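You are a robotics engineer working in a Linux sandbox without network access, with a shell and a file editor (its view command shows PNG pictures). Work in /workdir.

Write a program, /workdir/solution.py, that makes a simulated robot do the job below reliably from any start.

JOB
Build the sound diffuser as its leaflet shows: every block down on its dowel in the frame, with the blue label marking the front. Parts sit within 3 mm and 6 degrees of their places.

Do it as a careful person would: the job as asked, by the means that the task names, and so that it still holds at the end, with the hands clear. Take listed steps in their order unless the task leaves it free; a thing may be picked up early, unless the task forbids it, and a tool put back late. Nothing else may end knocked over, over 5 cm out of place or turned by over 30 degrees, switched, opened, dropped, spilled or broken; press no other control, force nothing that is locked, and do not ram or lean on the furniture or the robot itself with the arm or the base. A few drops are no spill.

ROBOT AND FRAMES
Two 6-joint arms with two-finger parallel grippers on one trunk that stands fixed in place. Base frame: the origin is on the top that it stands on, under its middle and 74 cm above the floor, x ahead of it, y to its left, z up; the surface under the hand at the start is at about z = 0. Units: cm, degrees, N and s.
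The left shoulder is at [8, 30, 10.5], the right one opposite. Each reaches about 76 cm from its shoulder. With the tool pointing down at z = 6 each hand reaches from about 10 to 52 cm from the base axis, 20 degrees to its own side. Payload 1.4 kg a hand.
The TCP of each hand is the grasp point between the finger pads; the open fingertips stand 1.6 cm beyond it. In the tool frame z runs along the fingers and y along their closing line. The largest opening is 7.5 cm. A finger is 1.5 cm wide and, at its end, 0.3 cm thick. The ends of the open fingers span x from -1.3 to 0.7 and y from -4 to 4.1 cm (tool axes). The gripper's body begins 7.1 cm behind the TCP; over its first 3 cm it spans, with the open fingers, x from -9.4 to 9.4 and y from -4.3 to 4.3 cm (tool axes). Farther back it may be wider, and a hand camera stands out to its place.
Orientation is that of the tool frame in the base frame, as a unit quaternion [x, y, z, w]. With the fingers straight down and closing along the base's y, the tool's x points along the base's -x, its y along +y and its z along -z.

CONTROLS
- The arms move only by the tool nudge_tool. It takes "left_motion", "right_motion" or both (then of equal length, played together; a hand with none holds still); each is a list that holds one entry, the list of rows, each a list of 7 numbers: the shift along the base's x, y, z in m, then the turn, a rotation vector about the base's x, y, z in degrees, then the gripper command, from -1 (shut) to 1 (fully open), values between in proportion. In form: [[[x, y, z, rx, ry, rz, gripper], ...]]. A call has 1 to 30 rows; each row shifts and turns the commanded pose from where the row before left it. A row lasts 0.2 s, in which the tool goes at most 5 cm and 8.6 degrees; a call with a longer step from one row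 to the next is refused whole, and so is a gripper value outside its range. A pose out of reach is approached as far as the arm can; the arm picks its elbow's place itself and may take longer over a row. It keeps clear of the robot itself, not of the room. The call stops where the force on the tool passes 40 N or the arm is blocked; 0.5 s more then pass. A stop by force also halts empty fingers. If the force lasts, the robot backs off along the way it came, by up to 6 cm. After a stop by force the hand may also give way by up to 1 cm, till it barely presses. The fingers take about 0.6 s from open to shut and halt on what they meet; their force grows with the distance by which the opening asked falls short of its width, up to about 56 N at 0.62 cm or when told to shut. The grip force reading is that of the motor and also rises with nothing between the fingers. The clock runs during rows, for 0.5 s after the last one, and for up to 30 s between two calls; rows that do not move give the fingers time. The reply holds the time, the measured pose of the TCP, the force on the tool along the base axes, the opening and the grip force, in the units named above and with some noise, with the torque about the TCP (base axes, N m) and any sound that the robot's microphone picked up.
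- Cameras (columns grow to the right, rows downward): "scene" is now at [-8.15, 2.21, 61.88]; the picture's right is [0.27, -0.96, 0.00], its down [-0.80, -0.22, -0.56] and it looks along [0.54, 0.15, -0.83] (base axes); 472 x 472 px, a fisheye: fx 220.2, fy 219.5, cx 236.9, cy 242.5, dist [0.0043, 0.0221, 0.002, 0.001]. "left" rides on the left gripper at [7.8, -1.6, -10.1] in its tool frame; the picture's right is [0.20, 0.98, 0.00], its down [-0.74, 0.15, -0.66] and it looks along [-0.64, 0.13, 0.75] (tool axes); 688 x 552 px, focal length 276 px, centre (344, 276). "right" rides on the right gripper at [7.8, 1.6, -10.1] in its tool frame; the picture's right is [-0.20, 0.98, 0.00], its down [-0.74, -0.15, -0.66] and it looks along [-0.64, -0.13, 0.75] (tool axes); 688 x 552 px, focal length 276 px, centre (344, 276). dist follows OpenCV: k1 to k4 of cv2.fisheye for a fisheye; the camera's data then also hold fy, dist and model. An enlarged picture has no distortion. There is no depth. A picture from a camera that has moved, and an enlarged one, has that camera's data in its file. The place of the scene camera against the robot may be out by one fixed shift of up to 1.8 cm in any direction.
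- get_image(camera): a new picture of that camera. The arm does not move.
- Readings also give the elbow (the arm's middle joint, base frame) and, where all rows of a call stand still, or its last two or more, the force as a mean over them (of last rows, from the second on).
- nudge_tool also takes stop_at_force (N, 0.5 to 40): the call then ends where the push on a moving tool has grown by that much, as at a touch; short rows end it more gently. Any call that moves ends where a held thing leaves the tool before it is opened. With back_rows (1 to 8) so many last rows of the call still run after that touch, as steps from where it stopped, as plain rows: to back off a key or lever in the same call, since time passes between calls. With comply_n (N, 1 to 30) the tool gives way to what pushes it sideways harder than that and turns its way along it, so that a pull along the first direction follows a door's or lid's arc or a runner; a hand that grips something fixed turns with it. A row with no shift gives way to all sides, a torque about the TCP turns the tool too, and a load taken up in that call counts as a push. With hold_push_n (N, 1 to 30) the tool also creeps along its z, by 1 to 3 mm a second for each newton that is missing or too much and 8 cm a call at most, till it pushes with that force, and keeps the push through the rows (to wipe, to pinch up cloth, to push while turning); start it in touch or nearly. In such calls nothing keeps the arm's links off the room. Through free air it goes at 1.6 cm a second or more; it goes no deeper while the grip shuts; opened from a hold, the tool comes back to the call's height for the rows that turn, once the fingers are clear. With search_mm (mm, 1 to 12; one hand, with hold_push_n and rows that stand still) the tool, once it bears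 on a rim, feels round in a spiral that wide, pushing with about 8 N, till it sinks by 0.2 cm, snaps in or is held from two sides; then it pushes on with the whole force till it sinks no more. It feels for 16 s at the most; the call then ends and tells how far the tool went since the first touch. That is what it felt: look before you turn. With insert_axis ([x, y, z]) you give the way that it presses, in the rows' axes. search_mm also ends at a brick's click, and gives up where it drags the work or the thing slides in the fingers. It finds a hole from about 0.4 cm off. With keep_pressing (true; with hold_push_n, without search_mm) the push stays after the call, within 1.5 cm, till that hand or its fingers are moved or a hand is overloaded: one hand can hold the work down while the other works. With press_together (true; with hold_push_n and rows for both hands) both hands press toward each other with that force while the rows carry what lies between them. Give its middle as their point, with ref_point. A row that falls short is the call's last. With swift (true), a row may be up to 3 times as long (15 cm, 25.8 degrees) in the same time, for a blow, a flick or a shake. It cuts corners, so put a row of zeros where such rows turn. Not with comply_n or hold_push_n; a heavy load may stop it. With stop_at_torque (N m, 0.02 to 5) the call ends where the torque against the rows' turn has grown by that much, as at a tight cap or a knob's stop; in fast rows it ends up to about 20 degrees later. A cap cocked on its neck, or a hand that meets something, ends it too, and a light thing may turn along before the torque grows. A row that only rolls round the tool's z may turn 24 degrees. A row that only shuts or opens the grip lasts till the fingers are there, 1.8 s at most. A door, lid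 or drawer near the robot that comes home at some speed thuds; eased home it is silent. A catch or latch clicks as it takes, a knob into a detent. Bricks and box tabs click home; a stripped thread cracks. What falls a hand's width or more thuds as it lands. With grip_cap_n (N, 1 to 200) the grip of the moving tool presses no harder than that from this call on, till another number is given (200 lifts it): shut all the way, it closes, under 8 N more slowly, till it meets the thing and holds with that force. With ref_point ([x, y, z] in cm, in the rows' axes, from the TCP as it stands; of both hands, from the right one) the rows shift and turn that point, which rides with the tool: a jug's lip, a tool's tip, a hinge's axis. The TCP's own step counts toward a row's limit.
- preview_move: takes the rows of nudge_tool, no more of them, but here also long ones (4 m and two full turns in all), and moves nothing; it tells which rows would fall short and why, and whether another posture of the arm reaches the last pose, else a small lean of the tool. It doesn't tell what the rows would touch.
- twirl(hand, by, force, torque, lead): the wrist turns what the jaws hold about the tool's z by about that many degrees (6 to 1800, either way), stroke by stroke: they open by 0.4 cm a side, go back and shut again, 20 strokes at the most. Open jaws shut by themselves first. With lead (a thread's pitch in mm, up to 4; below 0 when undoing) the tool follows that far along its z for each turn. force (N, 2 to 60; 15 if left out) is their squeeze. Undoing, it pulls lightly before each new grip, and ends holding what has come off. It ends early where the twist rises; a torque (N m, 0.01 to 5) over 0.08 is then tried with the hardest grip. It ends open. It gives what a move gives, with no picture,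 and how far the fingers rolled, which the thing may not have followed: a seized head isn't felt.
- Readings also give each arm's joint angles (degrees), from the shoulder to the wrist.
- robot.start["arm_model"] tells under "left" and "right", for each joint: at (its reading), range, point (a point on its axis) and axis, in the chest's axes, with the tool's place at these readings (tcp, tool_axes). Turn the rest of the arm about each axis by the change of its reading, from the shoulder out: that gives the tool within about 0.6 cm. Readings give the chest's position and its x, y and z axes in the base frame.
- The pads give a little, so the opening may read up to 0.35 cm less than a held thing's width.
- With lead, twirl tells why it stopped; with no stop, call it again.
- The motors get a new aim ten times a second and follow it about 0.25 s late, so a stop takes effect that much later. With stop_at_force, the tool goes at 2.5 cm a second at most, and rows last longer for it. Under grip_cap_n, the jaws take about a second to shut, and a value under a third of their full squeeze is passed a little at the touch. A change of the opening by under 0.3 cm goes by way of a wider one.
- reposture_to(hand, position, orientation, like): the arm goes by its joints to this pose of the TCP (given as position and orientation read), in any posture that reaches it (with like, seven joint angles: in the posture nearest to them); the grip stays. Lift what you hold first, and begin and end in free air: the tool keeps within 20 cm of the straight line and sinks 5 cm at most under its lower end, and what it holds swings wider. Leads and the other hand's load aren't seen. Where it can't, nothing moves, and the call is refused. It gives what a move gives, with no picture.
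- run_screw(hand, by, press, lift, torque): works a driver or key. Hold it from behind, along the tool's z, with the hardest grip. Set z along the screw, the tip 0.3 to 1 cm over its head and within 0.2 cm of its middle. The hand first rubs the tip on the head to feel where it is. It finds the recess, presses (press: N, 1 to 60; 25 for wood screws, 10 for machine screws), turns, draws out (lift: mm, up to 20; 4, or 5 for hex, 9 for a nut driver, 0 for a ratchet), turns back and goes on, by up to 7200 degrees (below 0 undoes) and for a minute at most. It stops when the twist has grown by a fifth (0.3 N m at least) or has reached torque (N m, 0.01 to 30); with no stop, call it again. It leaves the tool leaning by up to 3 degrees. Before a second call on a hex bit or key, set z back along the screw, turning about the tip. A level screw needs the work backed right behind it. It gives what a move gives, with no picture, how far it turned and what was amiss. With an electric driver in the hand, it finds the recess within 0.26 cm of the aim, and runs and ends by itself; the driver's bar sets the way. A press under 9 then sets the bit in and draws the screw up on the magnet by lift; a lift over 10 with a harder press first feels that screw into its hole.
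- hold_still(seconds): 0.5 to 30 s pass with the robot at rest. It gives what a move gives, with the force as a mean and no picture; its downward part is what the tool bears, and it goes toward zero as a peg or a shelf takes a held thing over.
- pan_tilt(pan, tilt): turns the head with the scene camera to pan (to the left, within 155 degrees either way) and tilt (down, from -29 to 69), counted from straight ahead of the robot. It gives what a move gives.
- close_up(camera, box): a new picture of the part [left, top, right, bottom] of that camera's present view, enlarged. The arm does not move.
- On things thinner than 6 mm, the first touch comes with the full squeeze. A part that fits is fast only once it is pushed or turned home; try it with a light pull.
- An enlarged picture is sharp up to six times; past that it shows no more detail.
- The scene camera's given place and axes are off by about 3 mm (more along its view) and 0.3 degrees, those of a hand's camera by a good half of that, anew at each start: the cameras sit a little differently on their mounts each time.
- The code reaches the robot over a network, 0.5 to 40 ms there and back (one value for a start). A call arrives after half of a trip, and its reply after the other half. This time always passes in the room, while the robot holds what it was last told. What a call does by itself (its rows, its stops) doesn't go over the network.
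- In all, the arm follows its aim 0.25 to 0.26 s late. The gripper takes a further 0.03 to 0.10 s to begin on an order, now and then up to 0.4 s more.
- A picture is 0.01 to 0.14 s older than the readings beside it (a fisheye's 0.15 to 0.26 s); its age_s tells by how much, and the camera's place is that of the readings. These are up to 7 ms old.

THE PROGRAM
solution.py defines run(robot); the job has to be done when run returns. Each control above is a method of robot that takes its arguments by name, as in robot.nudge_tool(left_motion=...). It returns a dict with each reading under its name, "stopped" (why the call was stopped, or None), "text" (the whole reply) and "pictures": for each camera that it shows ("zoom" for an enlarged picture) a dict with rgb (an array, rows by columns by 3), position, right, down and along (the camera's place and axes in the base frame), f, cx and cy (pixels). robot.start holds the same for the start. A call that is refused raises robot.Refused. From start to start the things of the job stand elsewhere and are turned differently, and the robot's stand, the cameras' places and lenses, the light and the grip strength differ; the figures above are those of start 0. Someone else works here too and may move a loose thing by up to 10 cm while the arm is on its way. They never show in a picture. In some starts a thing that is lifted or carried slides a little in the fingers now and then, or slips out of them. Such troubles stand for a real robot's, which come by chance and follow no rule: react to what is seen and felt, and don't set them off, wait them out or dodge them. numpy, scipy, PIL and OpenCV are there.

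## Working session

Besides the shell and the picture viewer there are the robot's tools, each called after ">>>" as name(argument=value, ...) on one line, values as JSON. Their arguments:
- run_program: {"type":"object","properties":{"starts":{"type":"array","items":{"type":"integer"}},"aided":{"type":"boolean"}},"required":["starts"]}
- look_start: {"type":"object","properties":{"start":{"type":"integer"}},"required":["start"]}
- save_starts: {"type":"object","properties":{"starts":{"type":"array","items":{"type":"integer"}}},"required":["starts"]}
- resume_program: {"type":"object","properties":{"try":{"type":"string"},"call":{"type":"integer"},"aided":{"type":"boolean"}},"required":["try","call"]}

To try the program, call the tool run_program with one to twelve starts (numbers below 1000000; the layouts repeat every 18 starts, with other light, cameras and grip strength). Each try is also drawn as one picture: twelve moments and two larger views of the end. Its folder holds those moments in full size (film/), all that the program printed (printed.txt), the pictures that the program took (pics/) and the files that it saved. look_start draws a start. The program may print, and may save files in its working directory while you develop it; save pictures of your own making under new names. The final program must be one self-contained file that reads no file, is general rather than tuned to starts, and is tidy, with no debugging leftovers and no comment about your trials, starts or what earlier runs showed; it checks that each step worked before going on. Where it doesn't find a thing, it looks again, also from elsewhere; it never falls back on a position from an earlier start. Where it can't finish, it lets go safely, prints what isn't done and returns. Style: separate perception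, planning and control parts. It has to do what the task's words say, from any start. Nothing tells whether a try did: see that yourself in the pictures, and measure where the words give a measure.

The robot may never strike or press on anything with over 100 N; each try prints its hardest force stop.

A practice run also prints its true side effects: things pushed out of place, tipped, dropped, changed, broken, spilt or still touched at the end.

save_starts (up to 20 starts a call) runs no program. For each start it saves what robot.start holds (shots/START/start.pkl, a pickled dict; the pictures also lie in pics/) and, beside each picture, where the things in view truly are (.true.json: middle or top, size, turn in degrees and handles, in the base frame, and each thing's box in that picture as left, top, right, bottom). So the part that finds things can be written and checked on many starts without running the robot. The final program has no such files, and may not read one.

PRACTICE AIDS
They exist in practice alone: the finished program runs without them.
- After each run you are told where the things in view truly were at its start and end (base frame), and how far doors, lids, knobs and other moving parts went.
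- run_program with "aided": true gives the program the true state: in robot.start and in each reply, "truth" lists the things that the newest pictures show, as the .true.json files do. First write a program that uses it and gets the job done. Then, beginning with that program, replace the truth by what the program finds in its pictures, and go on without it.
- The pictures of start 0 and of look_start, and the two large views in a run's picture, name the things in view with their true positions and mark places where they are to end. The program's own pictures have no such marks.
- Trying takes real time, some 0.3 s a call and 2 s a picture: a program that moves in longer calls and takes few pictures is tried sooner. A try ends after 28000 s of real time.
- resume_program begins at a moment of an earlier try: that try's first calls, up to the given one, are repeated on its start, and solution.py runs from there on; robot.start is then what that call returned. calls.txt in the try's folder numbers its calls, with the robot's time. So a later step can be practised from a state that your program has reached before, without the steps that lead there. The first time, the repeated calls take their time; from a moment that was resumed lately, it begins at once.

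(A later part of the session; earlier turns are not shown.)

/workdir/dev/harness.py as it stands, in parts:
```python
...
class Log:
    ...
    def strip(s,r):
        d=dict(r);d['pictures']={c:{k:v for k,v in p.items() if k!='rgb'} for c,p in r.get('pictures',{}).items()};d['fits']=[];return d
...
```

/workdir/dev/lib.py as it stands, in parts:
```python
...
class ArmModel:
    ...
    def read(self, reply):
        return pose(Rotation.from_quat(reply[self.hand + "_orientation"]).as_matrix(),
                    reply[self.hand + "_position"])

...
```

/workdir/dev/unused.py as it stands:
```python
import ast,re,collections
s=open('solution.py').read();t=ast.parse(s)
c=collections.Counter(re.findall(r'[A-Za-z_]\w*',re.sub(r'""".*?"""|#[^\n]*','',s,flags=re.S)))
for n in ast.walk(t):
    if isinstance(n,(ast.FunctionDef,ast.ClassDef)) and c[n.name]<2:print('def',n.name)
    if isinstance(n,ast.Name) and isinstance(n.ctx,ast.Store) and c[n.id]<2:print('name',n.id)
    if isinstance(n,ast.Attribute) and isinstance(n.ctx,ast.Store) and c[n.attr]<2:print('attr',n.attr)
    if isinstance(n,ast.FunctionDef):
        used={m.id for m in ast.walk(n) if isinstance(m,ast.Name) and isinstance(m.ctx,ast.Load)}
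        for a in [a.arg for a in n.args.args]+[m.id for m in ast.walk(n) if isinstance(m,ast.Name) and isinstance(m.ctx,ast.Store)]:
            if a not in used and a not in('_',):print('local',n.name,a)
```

View /workdir/runs/022_start161/film.png

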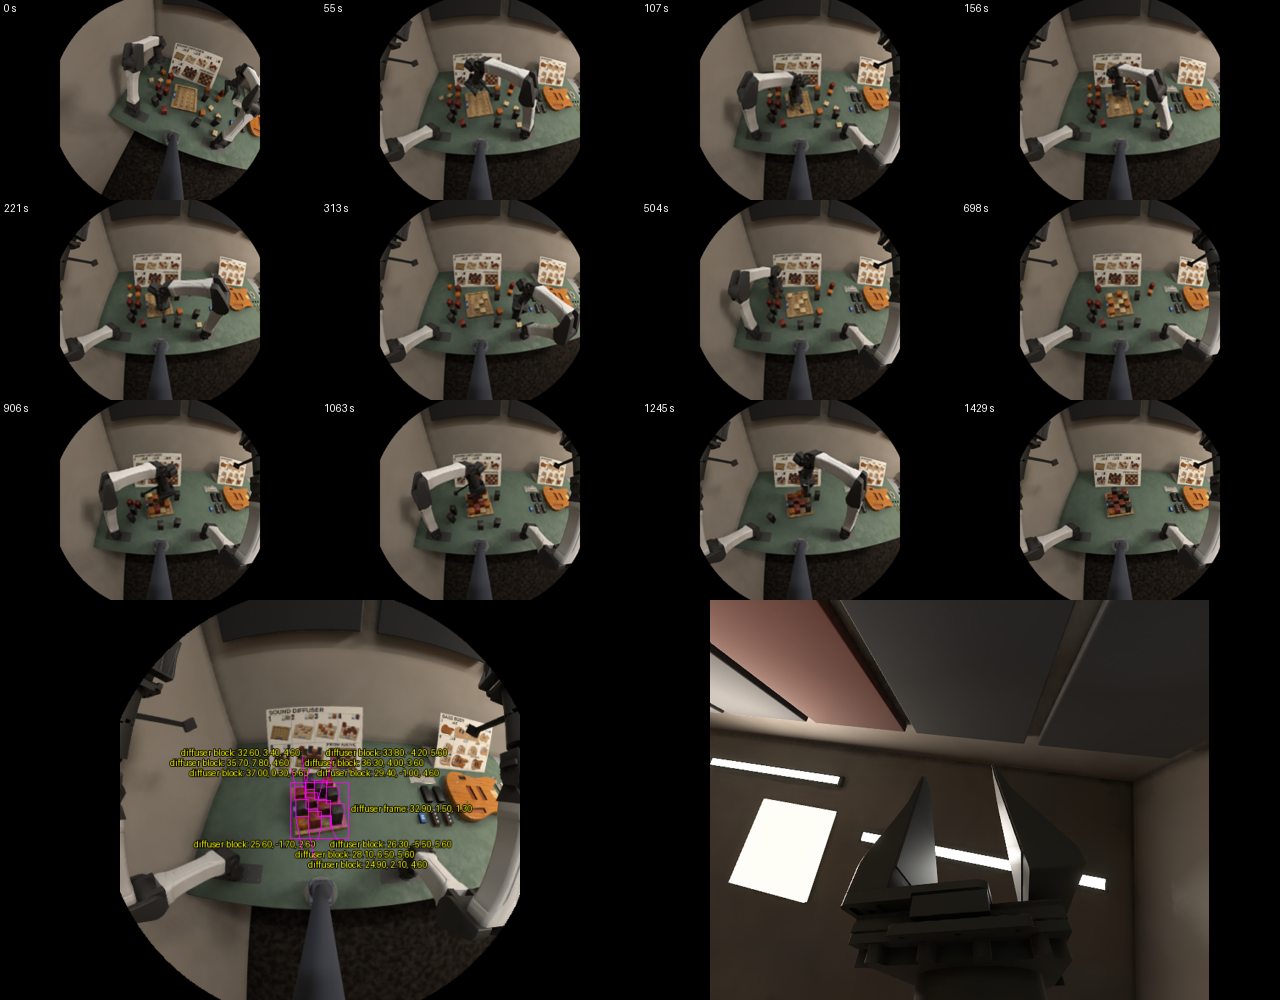

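```bash
cd /workdir && sed -n 1,330p solution.py
```

```text
"""Builds the sound diffuser: twenty blocks go onto the dowels of the frame, as the leaflet shows."""
import itertools
from dataclasses import dataclass, field, replace
from functools import cached_property, lru_cache

import cv2
import numpy as np
from scipy.spatial.transform import Rotation


# ======================================================================================
# Geometry (centimetres and degrees)
# ======================================================================================

def turn(vector):
    """Rotation matrix of a rotation vector."""
    return cv2.Rodrigues(np.radians(np.asarray(vector, float)))[0]


def turn_vector(matrix):
    return Rotation.from_matrix(matrix[:3, :3]).as_rotvec(degrees=True)


def pose(rotation=None, position=(0, 0, 0)):
    result = np.eye(4)
    if rotation is not None:
        result[:3, :3] = rotation
    result[:3, 3] = position
    return result


def flat_pose(x, y, z=0.0, yaw=0.0):
    return pose(turn([0, 0, yaw]), [x, y, z])


def inverse(transform):
    return pose(transform[:3, :3].T, -transform[:3, :3].T @ transform[:3, 3])


def apply(transform, points):
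    return np.asarray(points, float) @ transform[:3, :3].T + transform[:3, 3]


def moved(transform, shift=(0, 0, 0), spin=(0, 0, 0)):
    """The pose shifted along, and turned in place about, the outer axes."""
    return pose(turn(spin) @ transform[:3, :3], transform[:3, 3] + shift)


def raised(transform, height):
    return pose(transform[:3, :3], transform[:3, 3] + [0, 0, height])


def difference(goal, start):
    """Shift and turn (six numbers) that lead from one pose to the other."""
    return np.r_[goal[:3, 3] - start[:3, 3], turn_vector(goal[:3, :3] @ start[:3, :3].T)]


def alike(a, b, distance, angle):
    error = difference(a, b)
    return length(error[:3]) < distance and length(error[3:]) < angle


def yaw_of(transform):
    return np.degrees(np.arctan2(transform[1, 0], transform[0, 0]))


def lean_of(transform):
    """Angle between the pose's z axis and the vertical."""
    return np.degrees(np.arccos(np.clip(transform[2, 2], -1, 1)))


def wrap(angle, period=360.0):
    return (angle + period / 2) % period - period / 2


def unit(vectors):
    return vectors / (np.linalg.norm(vectors, axis=-1, keepdims=True) + 1e-12)


def length(vector):
    return float(np.linalg.norm(vector))


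def axes_along(direction):
    """Some rotation whose z axis has this direction."""
    along = unit(direction)
    side = unit(np.cross(along, [0.01, 0.0, 1.0]))
    return np.c_[side, np.cross(along, side), along]


SQUARE_CORNERS = np.array([[1.0, 1.0], [-1.0, 1.0], [-1.0, -1.0], [1.0, -1.0]])
CORNER_SIGNS = np.array(list(itertools.product((-1, 1), repeat=3)), float)
BOX_EDGES = np.array([(a, a | bit) for a in range(8) for bit in (1, 2, 4) if not a & bit])


def face_points(fractions):
    """Points on the faces of the cube from -1 to 1, with the faces' normals."""
    pairs = np.array(list(itertools.product(fractions, repeat=2)))
    points, normals = ([np.roll(np.c_[np.full(len(pairs), side), flat], axis, axis=1)
                        for axis in range(3) for side in (-1.0, 1.0)] for flat in (pairs, 0 * pairs))
    return np.vstack(points), np.vstack(normals)


@dataclass
class Box:
    """A cuboid, given by the pose of its middle and its half sizes."""
    pose: np.ndarray
    half: np.ndarray

    def corners(self):
        return apply(self.pose, CORNER_SIGNS * self.half)

    def surface(self, count=4):
        """Points spread over the faces, up to their edges."""
        return apply(self.pose, face_points(np.linspace(-1, 1, count))[0] * self.half)

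    def distance(self, points):
        """Signed distance of points from the surface."""
        beyond = np.abs((points - self.pose[:3, 3]) @ self.pose[:3, :3]) - self.half
        return np.linalg.norm(np.maximum(beyond, 0), axis=-1) + np.minimum(beyond.max(axis=-1), 0)

    def entry(self, eye, rays, grow=0.0):
        """At what multiple of its length each ray enters the box (infinity if never), and across which axis."""
        start = (eye - self.pose[:3, 3]) @ self.pose[:3, :3]
        rays = rays @ self.pose[:3, :3] + 1e-12
        a, b = (-self.half - grow - start) / rays, (self.half + grow - start) / rays
        near = np.minimum(a, b)
        enter, leave = near.max(axis=-1), np.maximum(a, b).min(axis=-1)
        return np.where((enter < leave) & (leave > 0), enter, np.inf), near.argmax(axis=-1)

    def hides(self, eye, points, grow=-0.01):
        """Which of the points lie behind the box as seen from the eye."""
        return self.entry(eye, points - eye, grow)[0] < 1

    def gap(self, others):
        """The least distance from the other boxes; below zero where they overlap."""
        points = self.surface(7)
        near = [box for box in others if box.distance(self.pose[:3, 3]) < length(self.half) + 5]
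        return min([5.0] + [min(box.distance(points).min(), self.distance(box.corners()).min()) for box in near])

# ======================================================================================
# Model of the kit. The frame's own axes: x along its rows, y from the label to the back.
# ======================================================================================

CREAM, ORANGE, RED, BLACK, GREEN, BLUE, WHITE, OTHER = range(8)
KINDS = (CREAM, ORANGE, RED, BLACK)     # in the order of the leaflet's steps
NAMES = ("cream", "orange", "red", "black")
HEIGHTS = (2.8, 4.8, 6.8, 8.8)
WIDTH, ROUNDING = 3.8, 0.1
COLUMNS, ROWS, PITCH = 5, 4, 3.85
CELLS = list(itertools.product(range(COLUMNS), range(ROWS)))
OUTER, INNER = np.array([11.075, 9.55]), np.array([9.675, 7.75])
FLOOR, RIM, DOWEL_TOP, DOWEL_RADIUS = 1.2, 2.2, 2.5, 0.39
LABEL, LABEL_HALF = np.array([0, -(OUTER[1] + INNER[1]) / 2, RIM]), 3.5
EDGE_SPACING = 0.25
SEARCH_RADIUS = 60.0    # no block is looked for farther than this from the frame


def cell_centre(cell):
    return (np.array(cell) - [(COLUMNS - 1) / 2, (ROWS - 1) / 2]) * PITCH


def seat(cell, kind):
    """Pose in the frame of a block that is down on its dowel."""
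    return flat_pose(*cell_centre(cell), FLOOR + HEIGHTS[kind] / 2)


def block_box(kind, where):
    return Box(where, np.array([WIDTH, WIDTH, HEIGHTS[kind]]) / 2)


def frame_boxes():
    middle, thick = (OUTER + INNER) / 2, (OUTER - INNER) / 2
    boxes = [Box(flat_pose(0, 0, FLOOR / 2), np.r_[OUTER, FLOOR / 2])]
    for side in (-1, 1):
        boxes.append(Box(flat_pose(side * middle[0], 0, RIM / 2), np.array([thick[0], OUTER[1], RIM / 2])))
        boxes.append(Box(flat_pose(0, side * middle[1], RIM / 2), np.array([OUTER[0], thick[1], RIM / 2])))
    return boxes


@dataclass
class Shape:
    """Points on the edges of a thing, and its solid parts."""
    points: np.ndarray
    tangents: np.ndarray
    faces: np.ndarray       # normals of the two faces that meet in a rounded edge; zeros for a sharp one
    boxes: list

    @staticmethod
    def of(edges, boxes):
        samples = []
        for a, b, faces in edges:
            count = max(1, round(length(b - a) / EDGE_SPACING) - 1)
            samples.append((np.linspace(a, b, count + 2)[1:-1], [unit(b - a)] * count, [faces] * count))
        return Shape(*(np.concatenate(part) for part in zip(*samples)), boxes)

    def seen_from(self, eye):
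        """Where the edge points appear to an eye (in the shape's axes), and which of them it sees."""
        visible = np.ones(len(self.points), bool)
        for box in self.boxes:
            visible[visible] = ~box.hides(eye, self.points[visible])
        facing = (self.faces * (eye - self.points)[:, None]).sum(axis=2, keepdims=True)
        shares = np.where((facing > 0).all(axis=1, keepdims=True), 1, np.abs(facing[:, ::-1]))
        return self.points + ROUNDING * (unit((self.faces * shares).sum(axis=1)) - self.faces.sum(axis=1)), visible


def rounded_edges(box):
    sides = CORNER_SIGNS[BOX_EDGES].mean(axis=1)
    return [(a, b, (box.pose[:3, :3] * side).T[side != 0]) for (a, b), side in zip(box.corners()[BOX_EDGES], sides)]


def ring_edges(outline, height):
    ring = np.c_[outline, np.full(len(outline), height)]
    return [(a, b, np.zeros((2, 3))) for a, b in zip(ring, np.roll(ring, 1, axis=0))]


@lru_cache(maxsize=None)
def block_shape(kind):
    box = block_box(kind, np.eye(4))
    return Shape.of(rounded_edges(box), [box])


def frame_shape(seated):
    """The frame with the blocks (a box for each filled cell) that sit in it."""
    edges = []
    for half, height in ((OUTER, RIM), (INNER, RIM), (INNER, FLOOR)):
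        edges += ring_edges(half * SQUARE_CORNERS, height)
    angles = np.radians(np.arange(0, 360, 30))
    circle = DOWEL_RADIUS * np.c_[np.cos(angles), np.sin(angles)]
    for cell in CELLS:
        edges += rounded_edges(seated[cell]) if cell in seated else ring_edges(cell_centre(cell) + circle,
                                                                              DOWEL_TOP - 0.12)
    return Shape.of(edges, frame_boxes() + list(seated.values()))


@dataclass(eq=False)
class Block:
    """A block's z axis runs from the end with the hole to the other end."""
    kind: int
    pose: np.ndarray
    ends_known: bool = True     # False while the hole might as well be at the other end

    @property
    def box(self):
        return block_box(self.kind, self.pose)

    @property
    def middle(self):
        return self.pose[:3, 3]

    @property
    def upright(self):
        return lean_of(self.pose) < 12

    @property
    def on_table(self):
        """Whether it rests on the table with one of its faces."""
        return np.sort(self.box.corners()[:, 2])[3] < 0.6

    def is_at(self, where):
        return length(where[:3, 3] - self.middle) < 0.8

    def settled(self):
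        """The block flat on the table with the face that is lowest."""
        axis = self.pose[:3, np.abs(self.pose[2, :3]).argmax()]
        tip = np.cross(axis * np.sign(axis[2]), [0, 0, 1])
        rotation = turn(unit(tip) * np.degrees(np.arcsin(length(tip)))) @ self.pose[:3, :3]
        return replace(self, pose=pose(rotation, [*self.middle[:2], np.abs(rotation[2]) @ self.box.half]))

    def reversed(self):
        return replace(self, pose=self.pose @ pose(turn([180, 0, 0])))


@dataclass
class Leaflet:
    panel: np.ndarray       # pose of its drawing of the diffuser from above
    scale: float            # of that drawing
    box: Box


@dataclass
class World:
    """What is known of the table."""
    bases: np.ndarray                               # of the arms
    frame: np.ndarray = None
    pattern: dict = None                            # cell: kind of block
    leaflet: Leaflet = None
    room: "Room" = None
    loose: list = field(default_factory=list)
    seated: dict = field(default_factory=dict)      # cell: box in the frame's axes
    confirmed: set = field(default_factory=set)     # cells whose block the head has clearly seen in place

    def assembly(self):
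        return [Box(self.frame @ box.pose, box.half) for box in frame_boxes() + list(self.seated.values())]

    def dowels(self):
        return [Box(self.frame @ flat_pose(*cell_centre(cell)), np.array([0.33, 0.33, DOWEL_TOP]))
                for cell in CELLS if cell not in self.seated]

    def boxes(self, without=None):
        """The frame and the blocks in it and around it, but for the given one."""
        return [box for box in self.assembly() + self.loose_boxes() if not without or not without.is_at(box.pose)]

    def seated_blocks(self):
        return [Block(self.pattern[cell], self.frame @ box.pose) for cell, box in self.seated.items()]

    def loose_boxes(self):
        return [block.box for block in self.loose]

    def remove(self, block):
        self.loose = [other for other in self.loose if not block.is_at(other.pose)]
        self.seated = {cell: box for cell, box in self.seated.items() if not block.is_at(self.frame @ box.pose)}
        self.confirmed = self.confirmed & set(self.seated)

    def on_frame(self, block):
        return bool((np.abs(apply(inverse(self.frame), block.box.surface())[:, :2]) < INNER + 0.8).all(axis=1).any())

    def in_work_area(self, points):
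        return ((self.room.distances(points)[0] > 1.5) & (self.leaflet.box.distance(points) > 0.5) & (points[:, 0] > 0)
                & (np.linalg.norm(points - self.frame[:3, 3], axis=1) < SEARCH_RADIUS))

    def has_room_for(self, block):
        return block.box.gap(self.boxes()) > -0.4 and all(
            length(block.middle - box.pose[:3, 3]) > 2 for box in self.boxes()[len(frame_boxes()):])

    def fill(self, cell):
        self.seated[cell] = block_box(self.pattern[cell], seat(cell, self.pattern[cell]))

    def open_cells(self, kind):
        return [cell for cell in CELLS if self.pattern[cell] == kind and cell not in self.seated]
```

```bash
cd /workdir && cat src/f_ctl.py | grep -v "# DEV"; grep -n "#" solution.py | sed -n 1,200p | grep -v "=====" | awk -F'#' '{print $2}' | cut -c1-130 | tail -90
```

```text
# ======================================================================================
# Control
# ======================================================================================

class Setback(Exception):
    """A step did not work out; the table has to be looked at anew."""


class Head:
    """The scene camera. It sees sharply only through enlarged pictures, which are stitched together."""

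    def __init__(self, robot):
        self.robot, self.lens = robot, robot.start["pictures"]["scene"]
        self.pose, self.correction, self.gain = camera_pose(self.lens), np.eye(4), None

    def face(self, pan, tilt=55.0):
        self.robot.pan_tilt(pan=float(pan), tilt=tilt)
        self.robot.hold_still(seconds=0.5)
        self.correction = np.eye(4)

    def enlarge(self, low, high):
        lens = self.lens
        window = np.array(list(itertools.product(*np.linspace(low, high, 5).T)))
        matrix = np.array([[lens["f"], 0, lens["cx"]], [0, lens.get("fy", lens["f"]), lens["cy"]], [0, 0, 1]])
        pixels = cv2.fisheye.distortPoints(window[None], matrix, np.array(lens["dist"]))[0]
        pixels = np.clip(pixels, 0, lens["rgb"].shape[1::-1])
        box = [int(v) for v in np.r_[np.floor(pixels.min(axis=0)), np.ceil(pixels.max(axis=0))]]
        return self.robot.close_up(camera="scene", box=box)["pictures"]["zoom"]

    def look(self, points=None, tile=0.62):
        """A view that holds these points, or else all of the table before the robot."""
        low, high = np.array([-1.23, -0.61]), np.array([1.23, 0.61])
        if points is not None:
            local = apply(inverse(self.pose), points)
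            flat = np.clip(local[:, :2] / local[:, 2:], -1.3, 1.3)
            low, high = flat.min(axis=0) - 0.02, flat.max(axis=0) + 0.02
        counts = np.ceil((high - low) / tile).astype(int)
        size = (high - low) / counts
        picture = stitch([self.enlarge(low + size * index - 0.01, low + size * index + size + 0.01)
                          for index in np.ndindex(*counts)])
        if points is None:
            self.gain = colour_gain(picture["rgb"])
        self.pose = self.correction @ camera_pose(picture)
        return View(picture, self.pose, self.gain)

    def level(self, view, frame):
        """Corrects the camera's place so that the frame lies flat on the table; returns the frame's pose."""
        level = flat_pose(*frame[:2, 3], 0, yaw_of(frame))
        self.correction = level @ inverse(frame) @ self.correction
        self.pose = view.pose = level @ inverse(frame) @ view.pose
        return level



class Arm:
    """Moves one arm and reads its camera. Poses are true ones, as far as the arm's model knows."""
    ROW = np.array([2.6, 6.5])      # the longest shift and turn of one row
    MAX_ROWS = 30

    def __init__(self, robot, model):
        self.robot, self.model, self.hand = robot, model, model.hand
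        self.picture = robot.start["pictures"][self.hand]
        self.gain = colour_gain(self.picture["rgb"])
        self.note(robot.start)
        self.command, self.grip = self.reading, FULL_OPENING

    def note(self, reply):
        self.reading, self.opening = self.model.read(reply), reply[self.hand + "_opening"]
        self.force = np.array(reply.get(self.hand + "_mean force", reply[self.hand + "_wrist_force"]))
        self.joints = np.array(reply[self.hand + "_joint angles"])[Kinematics.JOINTS]

    @property
    def tool(self):
        return self.model.true_pose(self.reading)

    def play(self, commands, **options):
        """Runs one row for each commanded pose. Returns why the robot stopped, or None."""
        for first in range(0, len(commands), self.MAX_ROWS):
            poses = [self.command] + commands[first:first + self.MAX_ROWS]
            rows = [np.r_[difference(b, a) / [100, 100, 100, 1, 1, 1], 2 * self.grip / FULL_OPENING - 1].tolist()
                    for a, b in zip(poses, poses[1:])]
            reply = self.robot.nudge_tool(**{self.hand + "_motion": [rows]}, **options)
            self.note(reply)
            stopped = reply["stopped"] or next((text for key, text in reply.items() if "out of reach" in key), None)
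            self.command = self.reading if stopped else poses[-1]
            if stopped:
                return stopped
        return None

    def glide(self, commands, pace=1.0, rest=2, **options):
        """Goes smoothly through commanded poses, then rests for some rows."""
        poses = [self.command] + list(commands)
        steps = np.array([difference(b, a) for a, b in zip(poses, poses[1:])])
        marks = np.r_[0, np.cumsum((np.linalg.norm(steps.reshape(-1, 2, 3), axis=2) / self.ROW).max(axis=1) + 1e-6)]
        count = int(marks[-1] / pace) + (4 if marks[-1] > pace else 1)
        speed = np.minimum(1, (np.minimum(np.arange(count), np.arange(count)[::-1]) + 1) / 3)
        rows = []
        for place in np.interp(marks[-1] * np.cumsum(speed) / speed.sum(), marks, np.arange(len(marks))):
            index = min(int(place), len(steps) - 1)
            rows.append(moved(poses[index], *np.split((place - index) * steps[index], 2)))
        return self.play(rows + [poses[-1]] * rest, **options)

    def follow(self, tools, pace=1.0, rest=2, **options):
        stopped = self.glide([self.model.reading_for(tool) for tool in tools], pace, rest, **options)
        if stopped:
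            raise Setback(f"the {self.hand} arm was stopped on its way")

    def shift(self, shift, spin=(0, 0, 0), pace=0.3, rest=2):
        """Moves the commanded pose on from where it is."""
        return self.glide([moved(self.command, shift, spin)], pace, rest)

    def slacken(self):
        """Brings the command to where the arm is, within the joints' ranges, so that it presses on nothing."""
        kinematics = self.model.kinematics
        inward = difference(kinematics.forward(np.clip(self.joints, *(kinematics.range + [2, -2]).T)),
                            kinematics.forward(self.joints))
        self.glide([moved(self.reading, inward[:3], inward[3:])], rest=0)

    def settle_at(self, tool, tolerance=0.15):
        """Makes up for the distance by which the soft joints rest off their command."""
        for _ in range(3):
            error = difference(tool, self.tool)
            if length(error[:3]) < tolerance and length(error[3:]) < 1.0:
                return
            self.shift(np.clip(0.8 * error[:3], -0.6, 0.6), np.clip(0.6 * error[3:], -2, 2))

    def set_fingers(self, opening, rows=3):
        self.grip = opening
        self.play([self.command] * rows)

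    def look(self, point=None, zoom=2.0):
        """A view from the hand, enlarged around a point if one is given, with the gripper masked out."""
        if point is None:
            picture = self.robot.get_image(camera=self.hand)["pictures"][self.hand]
        else:
            whole = View(self.picture, self.model.camera(self.reading), self.gain)
            half = whole.size / zoom / 2
            middle = np.clip(whole.project(point), half, whole.size - half)
            box = [int(v) for v in np.r_[middle - half, middle + half]]
            picture = self.robot.close_up(camera=self.hand, box=box)["pictures"]["zoom"]
        self.reading = camera_pose(picture) @ inverse(self.model.mount)
        view = View(picture, self.model.camera(self.reading), self.gain)
        tool = self.tool
        for corners in (finger_corners(self.opening, -1), finger_corners(self.opening, 1), GRIPPER_BODY.corners()):
            view.paint(view.usable, apply(tool, corners), 0, grow=round(view.f / 70))
        return view
 Geometry (centimetres and degrees)
 Model of the kit. The frame's own axes: x along its rows, y from the label to the back.
 in the order of the leaflet's steps
 no block is looked for farther than this from the frame
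 normals of the two faces that meet in a rounded edge; zeros for a sharp one
 False while the hole might as well be at the other end
 pose of its drawing of the diffuser from above
 of that drawing
 of the arms
 cell: kind of block
 cell: box in the frame's axes
 cells whose block the head has clearly seen in place
 Model of the robot
 Outline of a finger in the tool's x and z, with its thickness there.
 here all axes lie along the base's
 In the arm's plane a point is the complex number height + i * reach.
 Unknowns: six joint offsets, sag of three joints, a shift of all readings, a shift of the camera.
 of the whole robot, as the head's camera places things
 In the home posture the fingertips are read nearly right, so what is off there is the head's camera.
 Perception
 those on the shape's edges that are in view
 of their edges, in the picture
 which of them lie on an edge of the picture
 ---- the frame and the leaflet -------------------------------------------------------
 ---- loose blocks --------------------------------------------------------------------
 error of a guess at a block that rests flat on the table
 and at one that may rest in any way
 ---- the block between the fingers ---------------------------------------------------
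 in the tool's axes
 Planning
 middle of the part of the pads that holds a block
 how far below the block's top that point may grip
 of the fingers on their way to a block
 height of the hand above its grasp when it takes aim
 the part of that way which is straight down
 height of a carried block above its neighbours when it takes aim
 how far it shuns an edge, with and without room on the other side
 a block that is moved out of another's way goes at least this far from it
 to the ends of the joints' ranges
 the highest cost of a move into the frame for which no detour is sought
 the tool in the block's axes
 the block's pose at the end
 poses of the tool
 the block's pose at the end
 (arm, tool pose) where a step went wrong
 places that blocks were moved from since the last went into the frame
 both arms reach what stands around here
 ---- from the table into the frame ----
 ---- onto a better place on the table ----
 ---- where to look from ----
 Control
 the longest shift and turn of one row
 of a block as the head has placed it
 a block that leans more than this is lifted out before it is straightened
 Offsets for feeling around: a row for each descent into a cell, in it one for each landing on an edge.
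 the block between the fingers, in the tool's axes
 where that block was taken from
 how often it has been measured as it now sits
 the frame as this hand's camera last saw it
 ---- taking, putting down and pushing ----
 ---- into the frame ----
 The job
 blocks that the last search did not find
```

```bash
cd /workdir && sed -i 's/\btrials\b/offsets/g' src/d_see.py && grep -n "offsets" src/d_see.py | cut -c1-150; cat build.sh
```

```text
171:def align_edges(offsets, weights, jacobian, spread, state, search):
175:        reach = offsets.shape[1] // 2
179:        offsets = random.normal(size=(3000, 6)) * spread * random.uniform(0.4, 1.3, (3000, 1)) - state
180:        index = np.clip(np.rint(offsets @ jacobian[some].T).astype(int) + reach, 0, 2 * reach)
181:        starts += list(offsets[np.argsort(-near[some, index].sum(axis=1))[:8]])
184:    offsets, weights = np.take_along_axis(offsets, strongest, 1), np.take_along_axis(weights, strongest, 1)
188:            match = weights * np.exp(-0.5 * ((offsets - (jacobian @ change)[:, None]) / width) ** 2)
191:            target = (match * offsets).sum(axis=1) / (total + 1e-9)
#!/bin/bash
# build.sh [extra dev file]: src/*.py (+ dev/harness.py + extra) -> solution.py ; lib copy in dev/lib.py ; "final" strips DEV lines
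cd /workdir; cat src/[a-z]_*.py > dev/lib.py; echo "def dev(*a): pass  # DEV" >> dev/lib.py
if [ "$1" == final ]; then grep -v '# DEV$' dev/lib.py > solution.py; elif [ "$1" != lib ]; then cat dev/lib.py dev/harness.py $1 > solution.py; fi
```

```bash
cd /workdir && sed -i '179,181s/\boffsets\b/candidates/' src/d_see.py && diff src/d_see.py /tmp/src_021/d_see.py; sed -n 171,200p src/d_see.py | grep -c candidates
python3 - <<'EOF'
import glob,re
for i,f in enumerate(sorted(glob.glob('/workdir/src/[a-z]_*.py'))):
    s=open(f).read().strip('\n')
    s=re.sub(r'\n{4,}','\n\n\n',s)
    open(f,'w').write(('\n\n' if i else '')+s+'\n')
EOF
./build.sh final; awk 'length>120{print FILENAME": "FNR}' solution.py; python3 dev/unused.py; python3 -c "
import ast,builtins,symtable
src=open('solution.py').read();ast.parse(src)
import solution
def walk(t):
    for s in t.get_symbols():
        if s.is_global() and s.is_referenced() and not hasattr(solution,s.get_name()) and not hasattr(builtins,s.get_name()):print('undefined',s.get_name())
    for c in t.get_children():walk(c)
walk(symtable.symtable(src,'s','exec'));print('ok')"
grep -n '# DEV$' dev/lib.py | grep -v -E '^[0-9]+: *dev\(' | cut -c1-160; grep -n -E '\.q\b' solution.py; md5sum solution.py; tail -12 solution.py
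```

```text
179,181c179,181
<         candidates = random.normal(size=(3000, 6)) * spread * random.uniform(0.4, 1.3, (3000, 1)) - state
<         index = np.clip(np.rint(candidates @ jacobian[some].T).astype(int) + reach, 0, 2 * reach)
<         starts += list(candidates[np.argsort(-near[some, index].sum(axis=1))[:8]])
---
>         trials = random.normal(size=(3000, 6)) * spread * random.uniform(0.4, 1.3, (3000, 1)) - state
>         index = np.clip(np.rint(trials @ jacobian[some].T).astype(int) + reach, 0, 2 * reach)
>         starts += list(trials[np.argsort(-near[some, index].sum(axis=1))[:8]])
3
undefined a
undefined bit
ok
1137:            world.loose[-1].q = quality  # DEV
2466:def dev(*a): pass  # DEV
6ccfdbf4d0bf177899864235c9da7467  solution.py
            self.attempt(self.park)
        print(f"Not done: {reason}; {len(CELLS) - len(self.world.seated)} of the blocks are not in the frame.")


def run(robot):
    job = Job(robot)
    try:
        job.build()
    except (Stuck, Setback, robot.Refused) as reason:
        job.give_up(reason)
    else:
        print("The diffuser is complete.")
```

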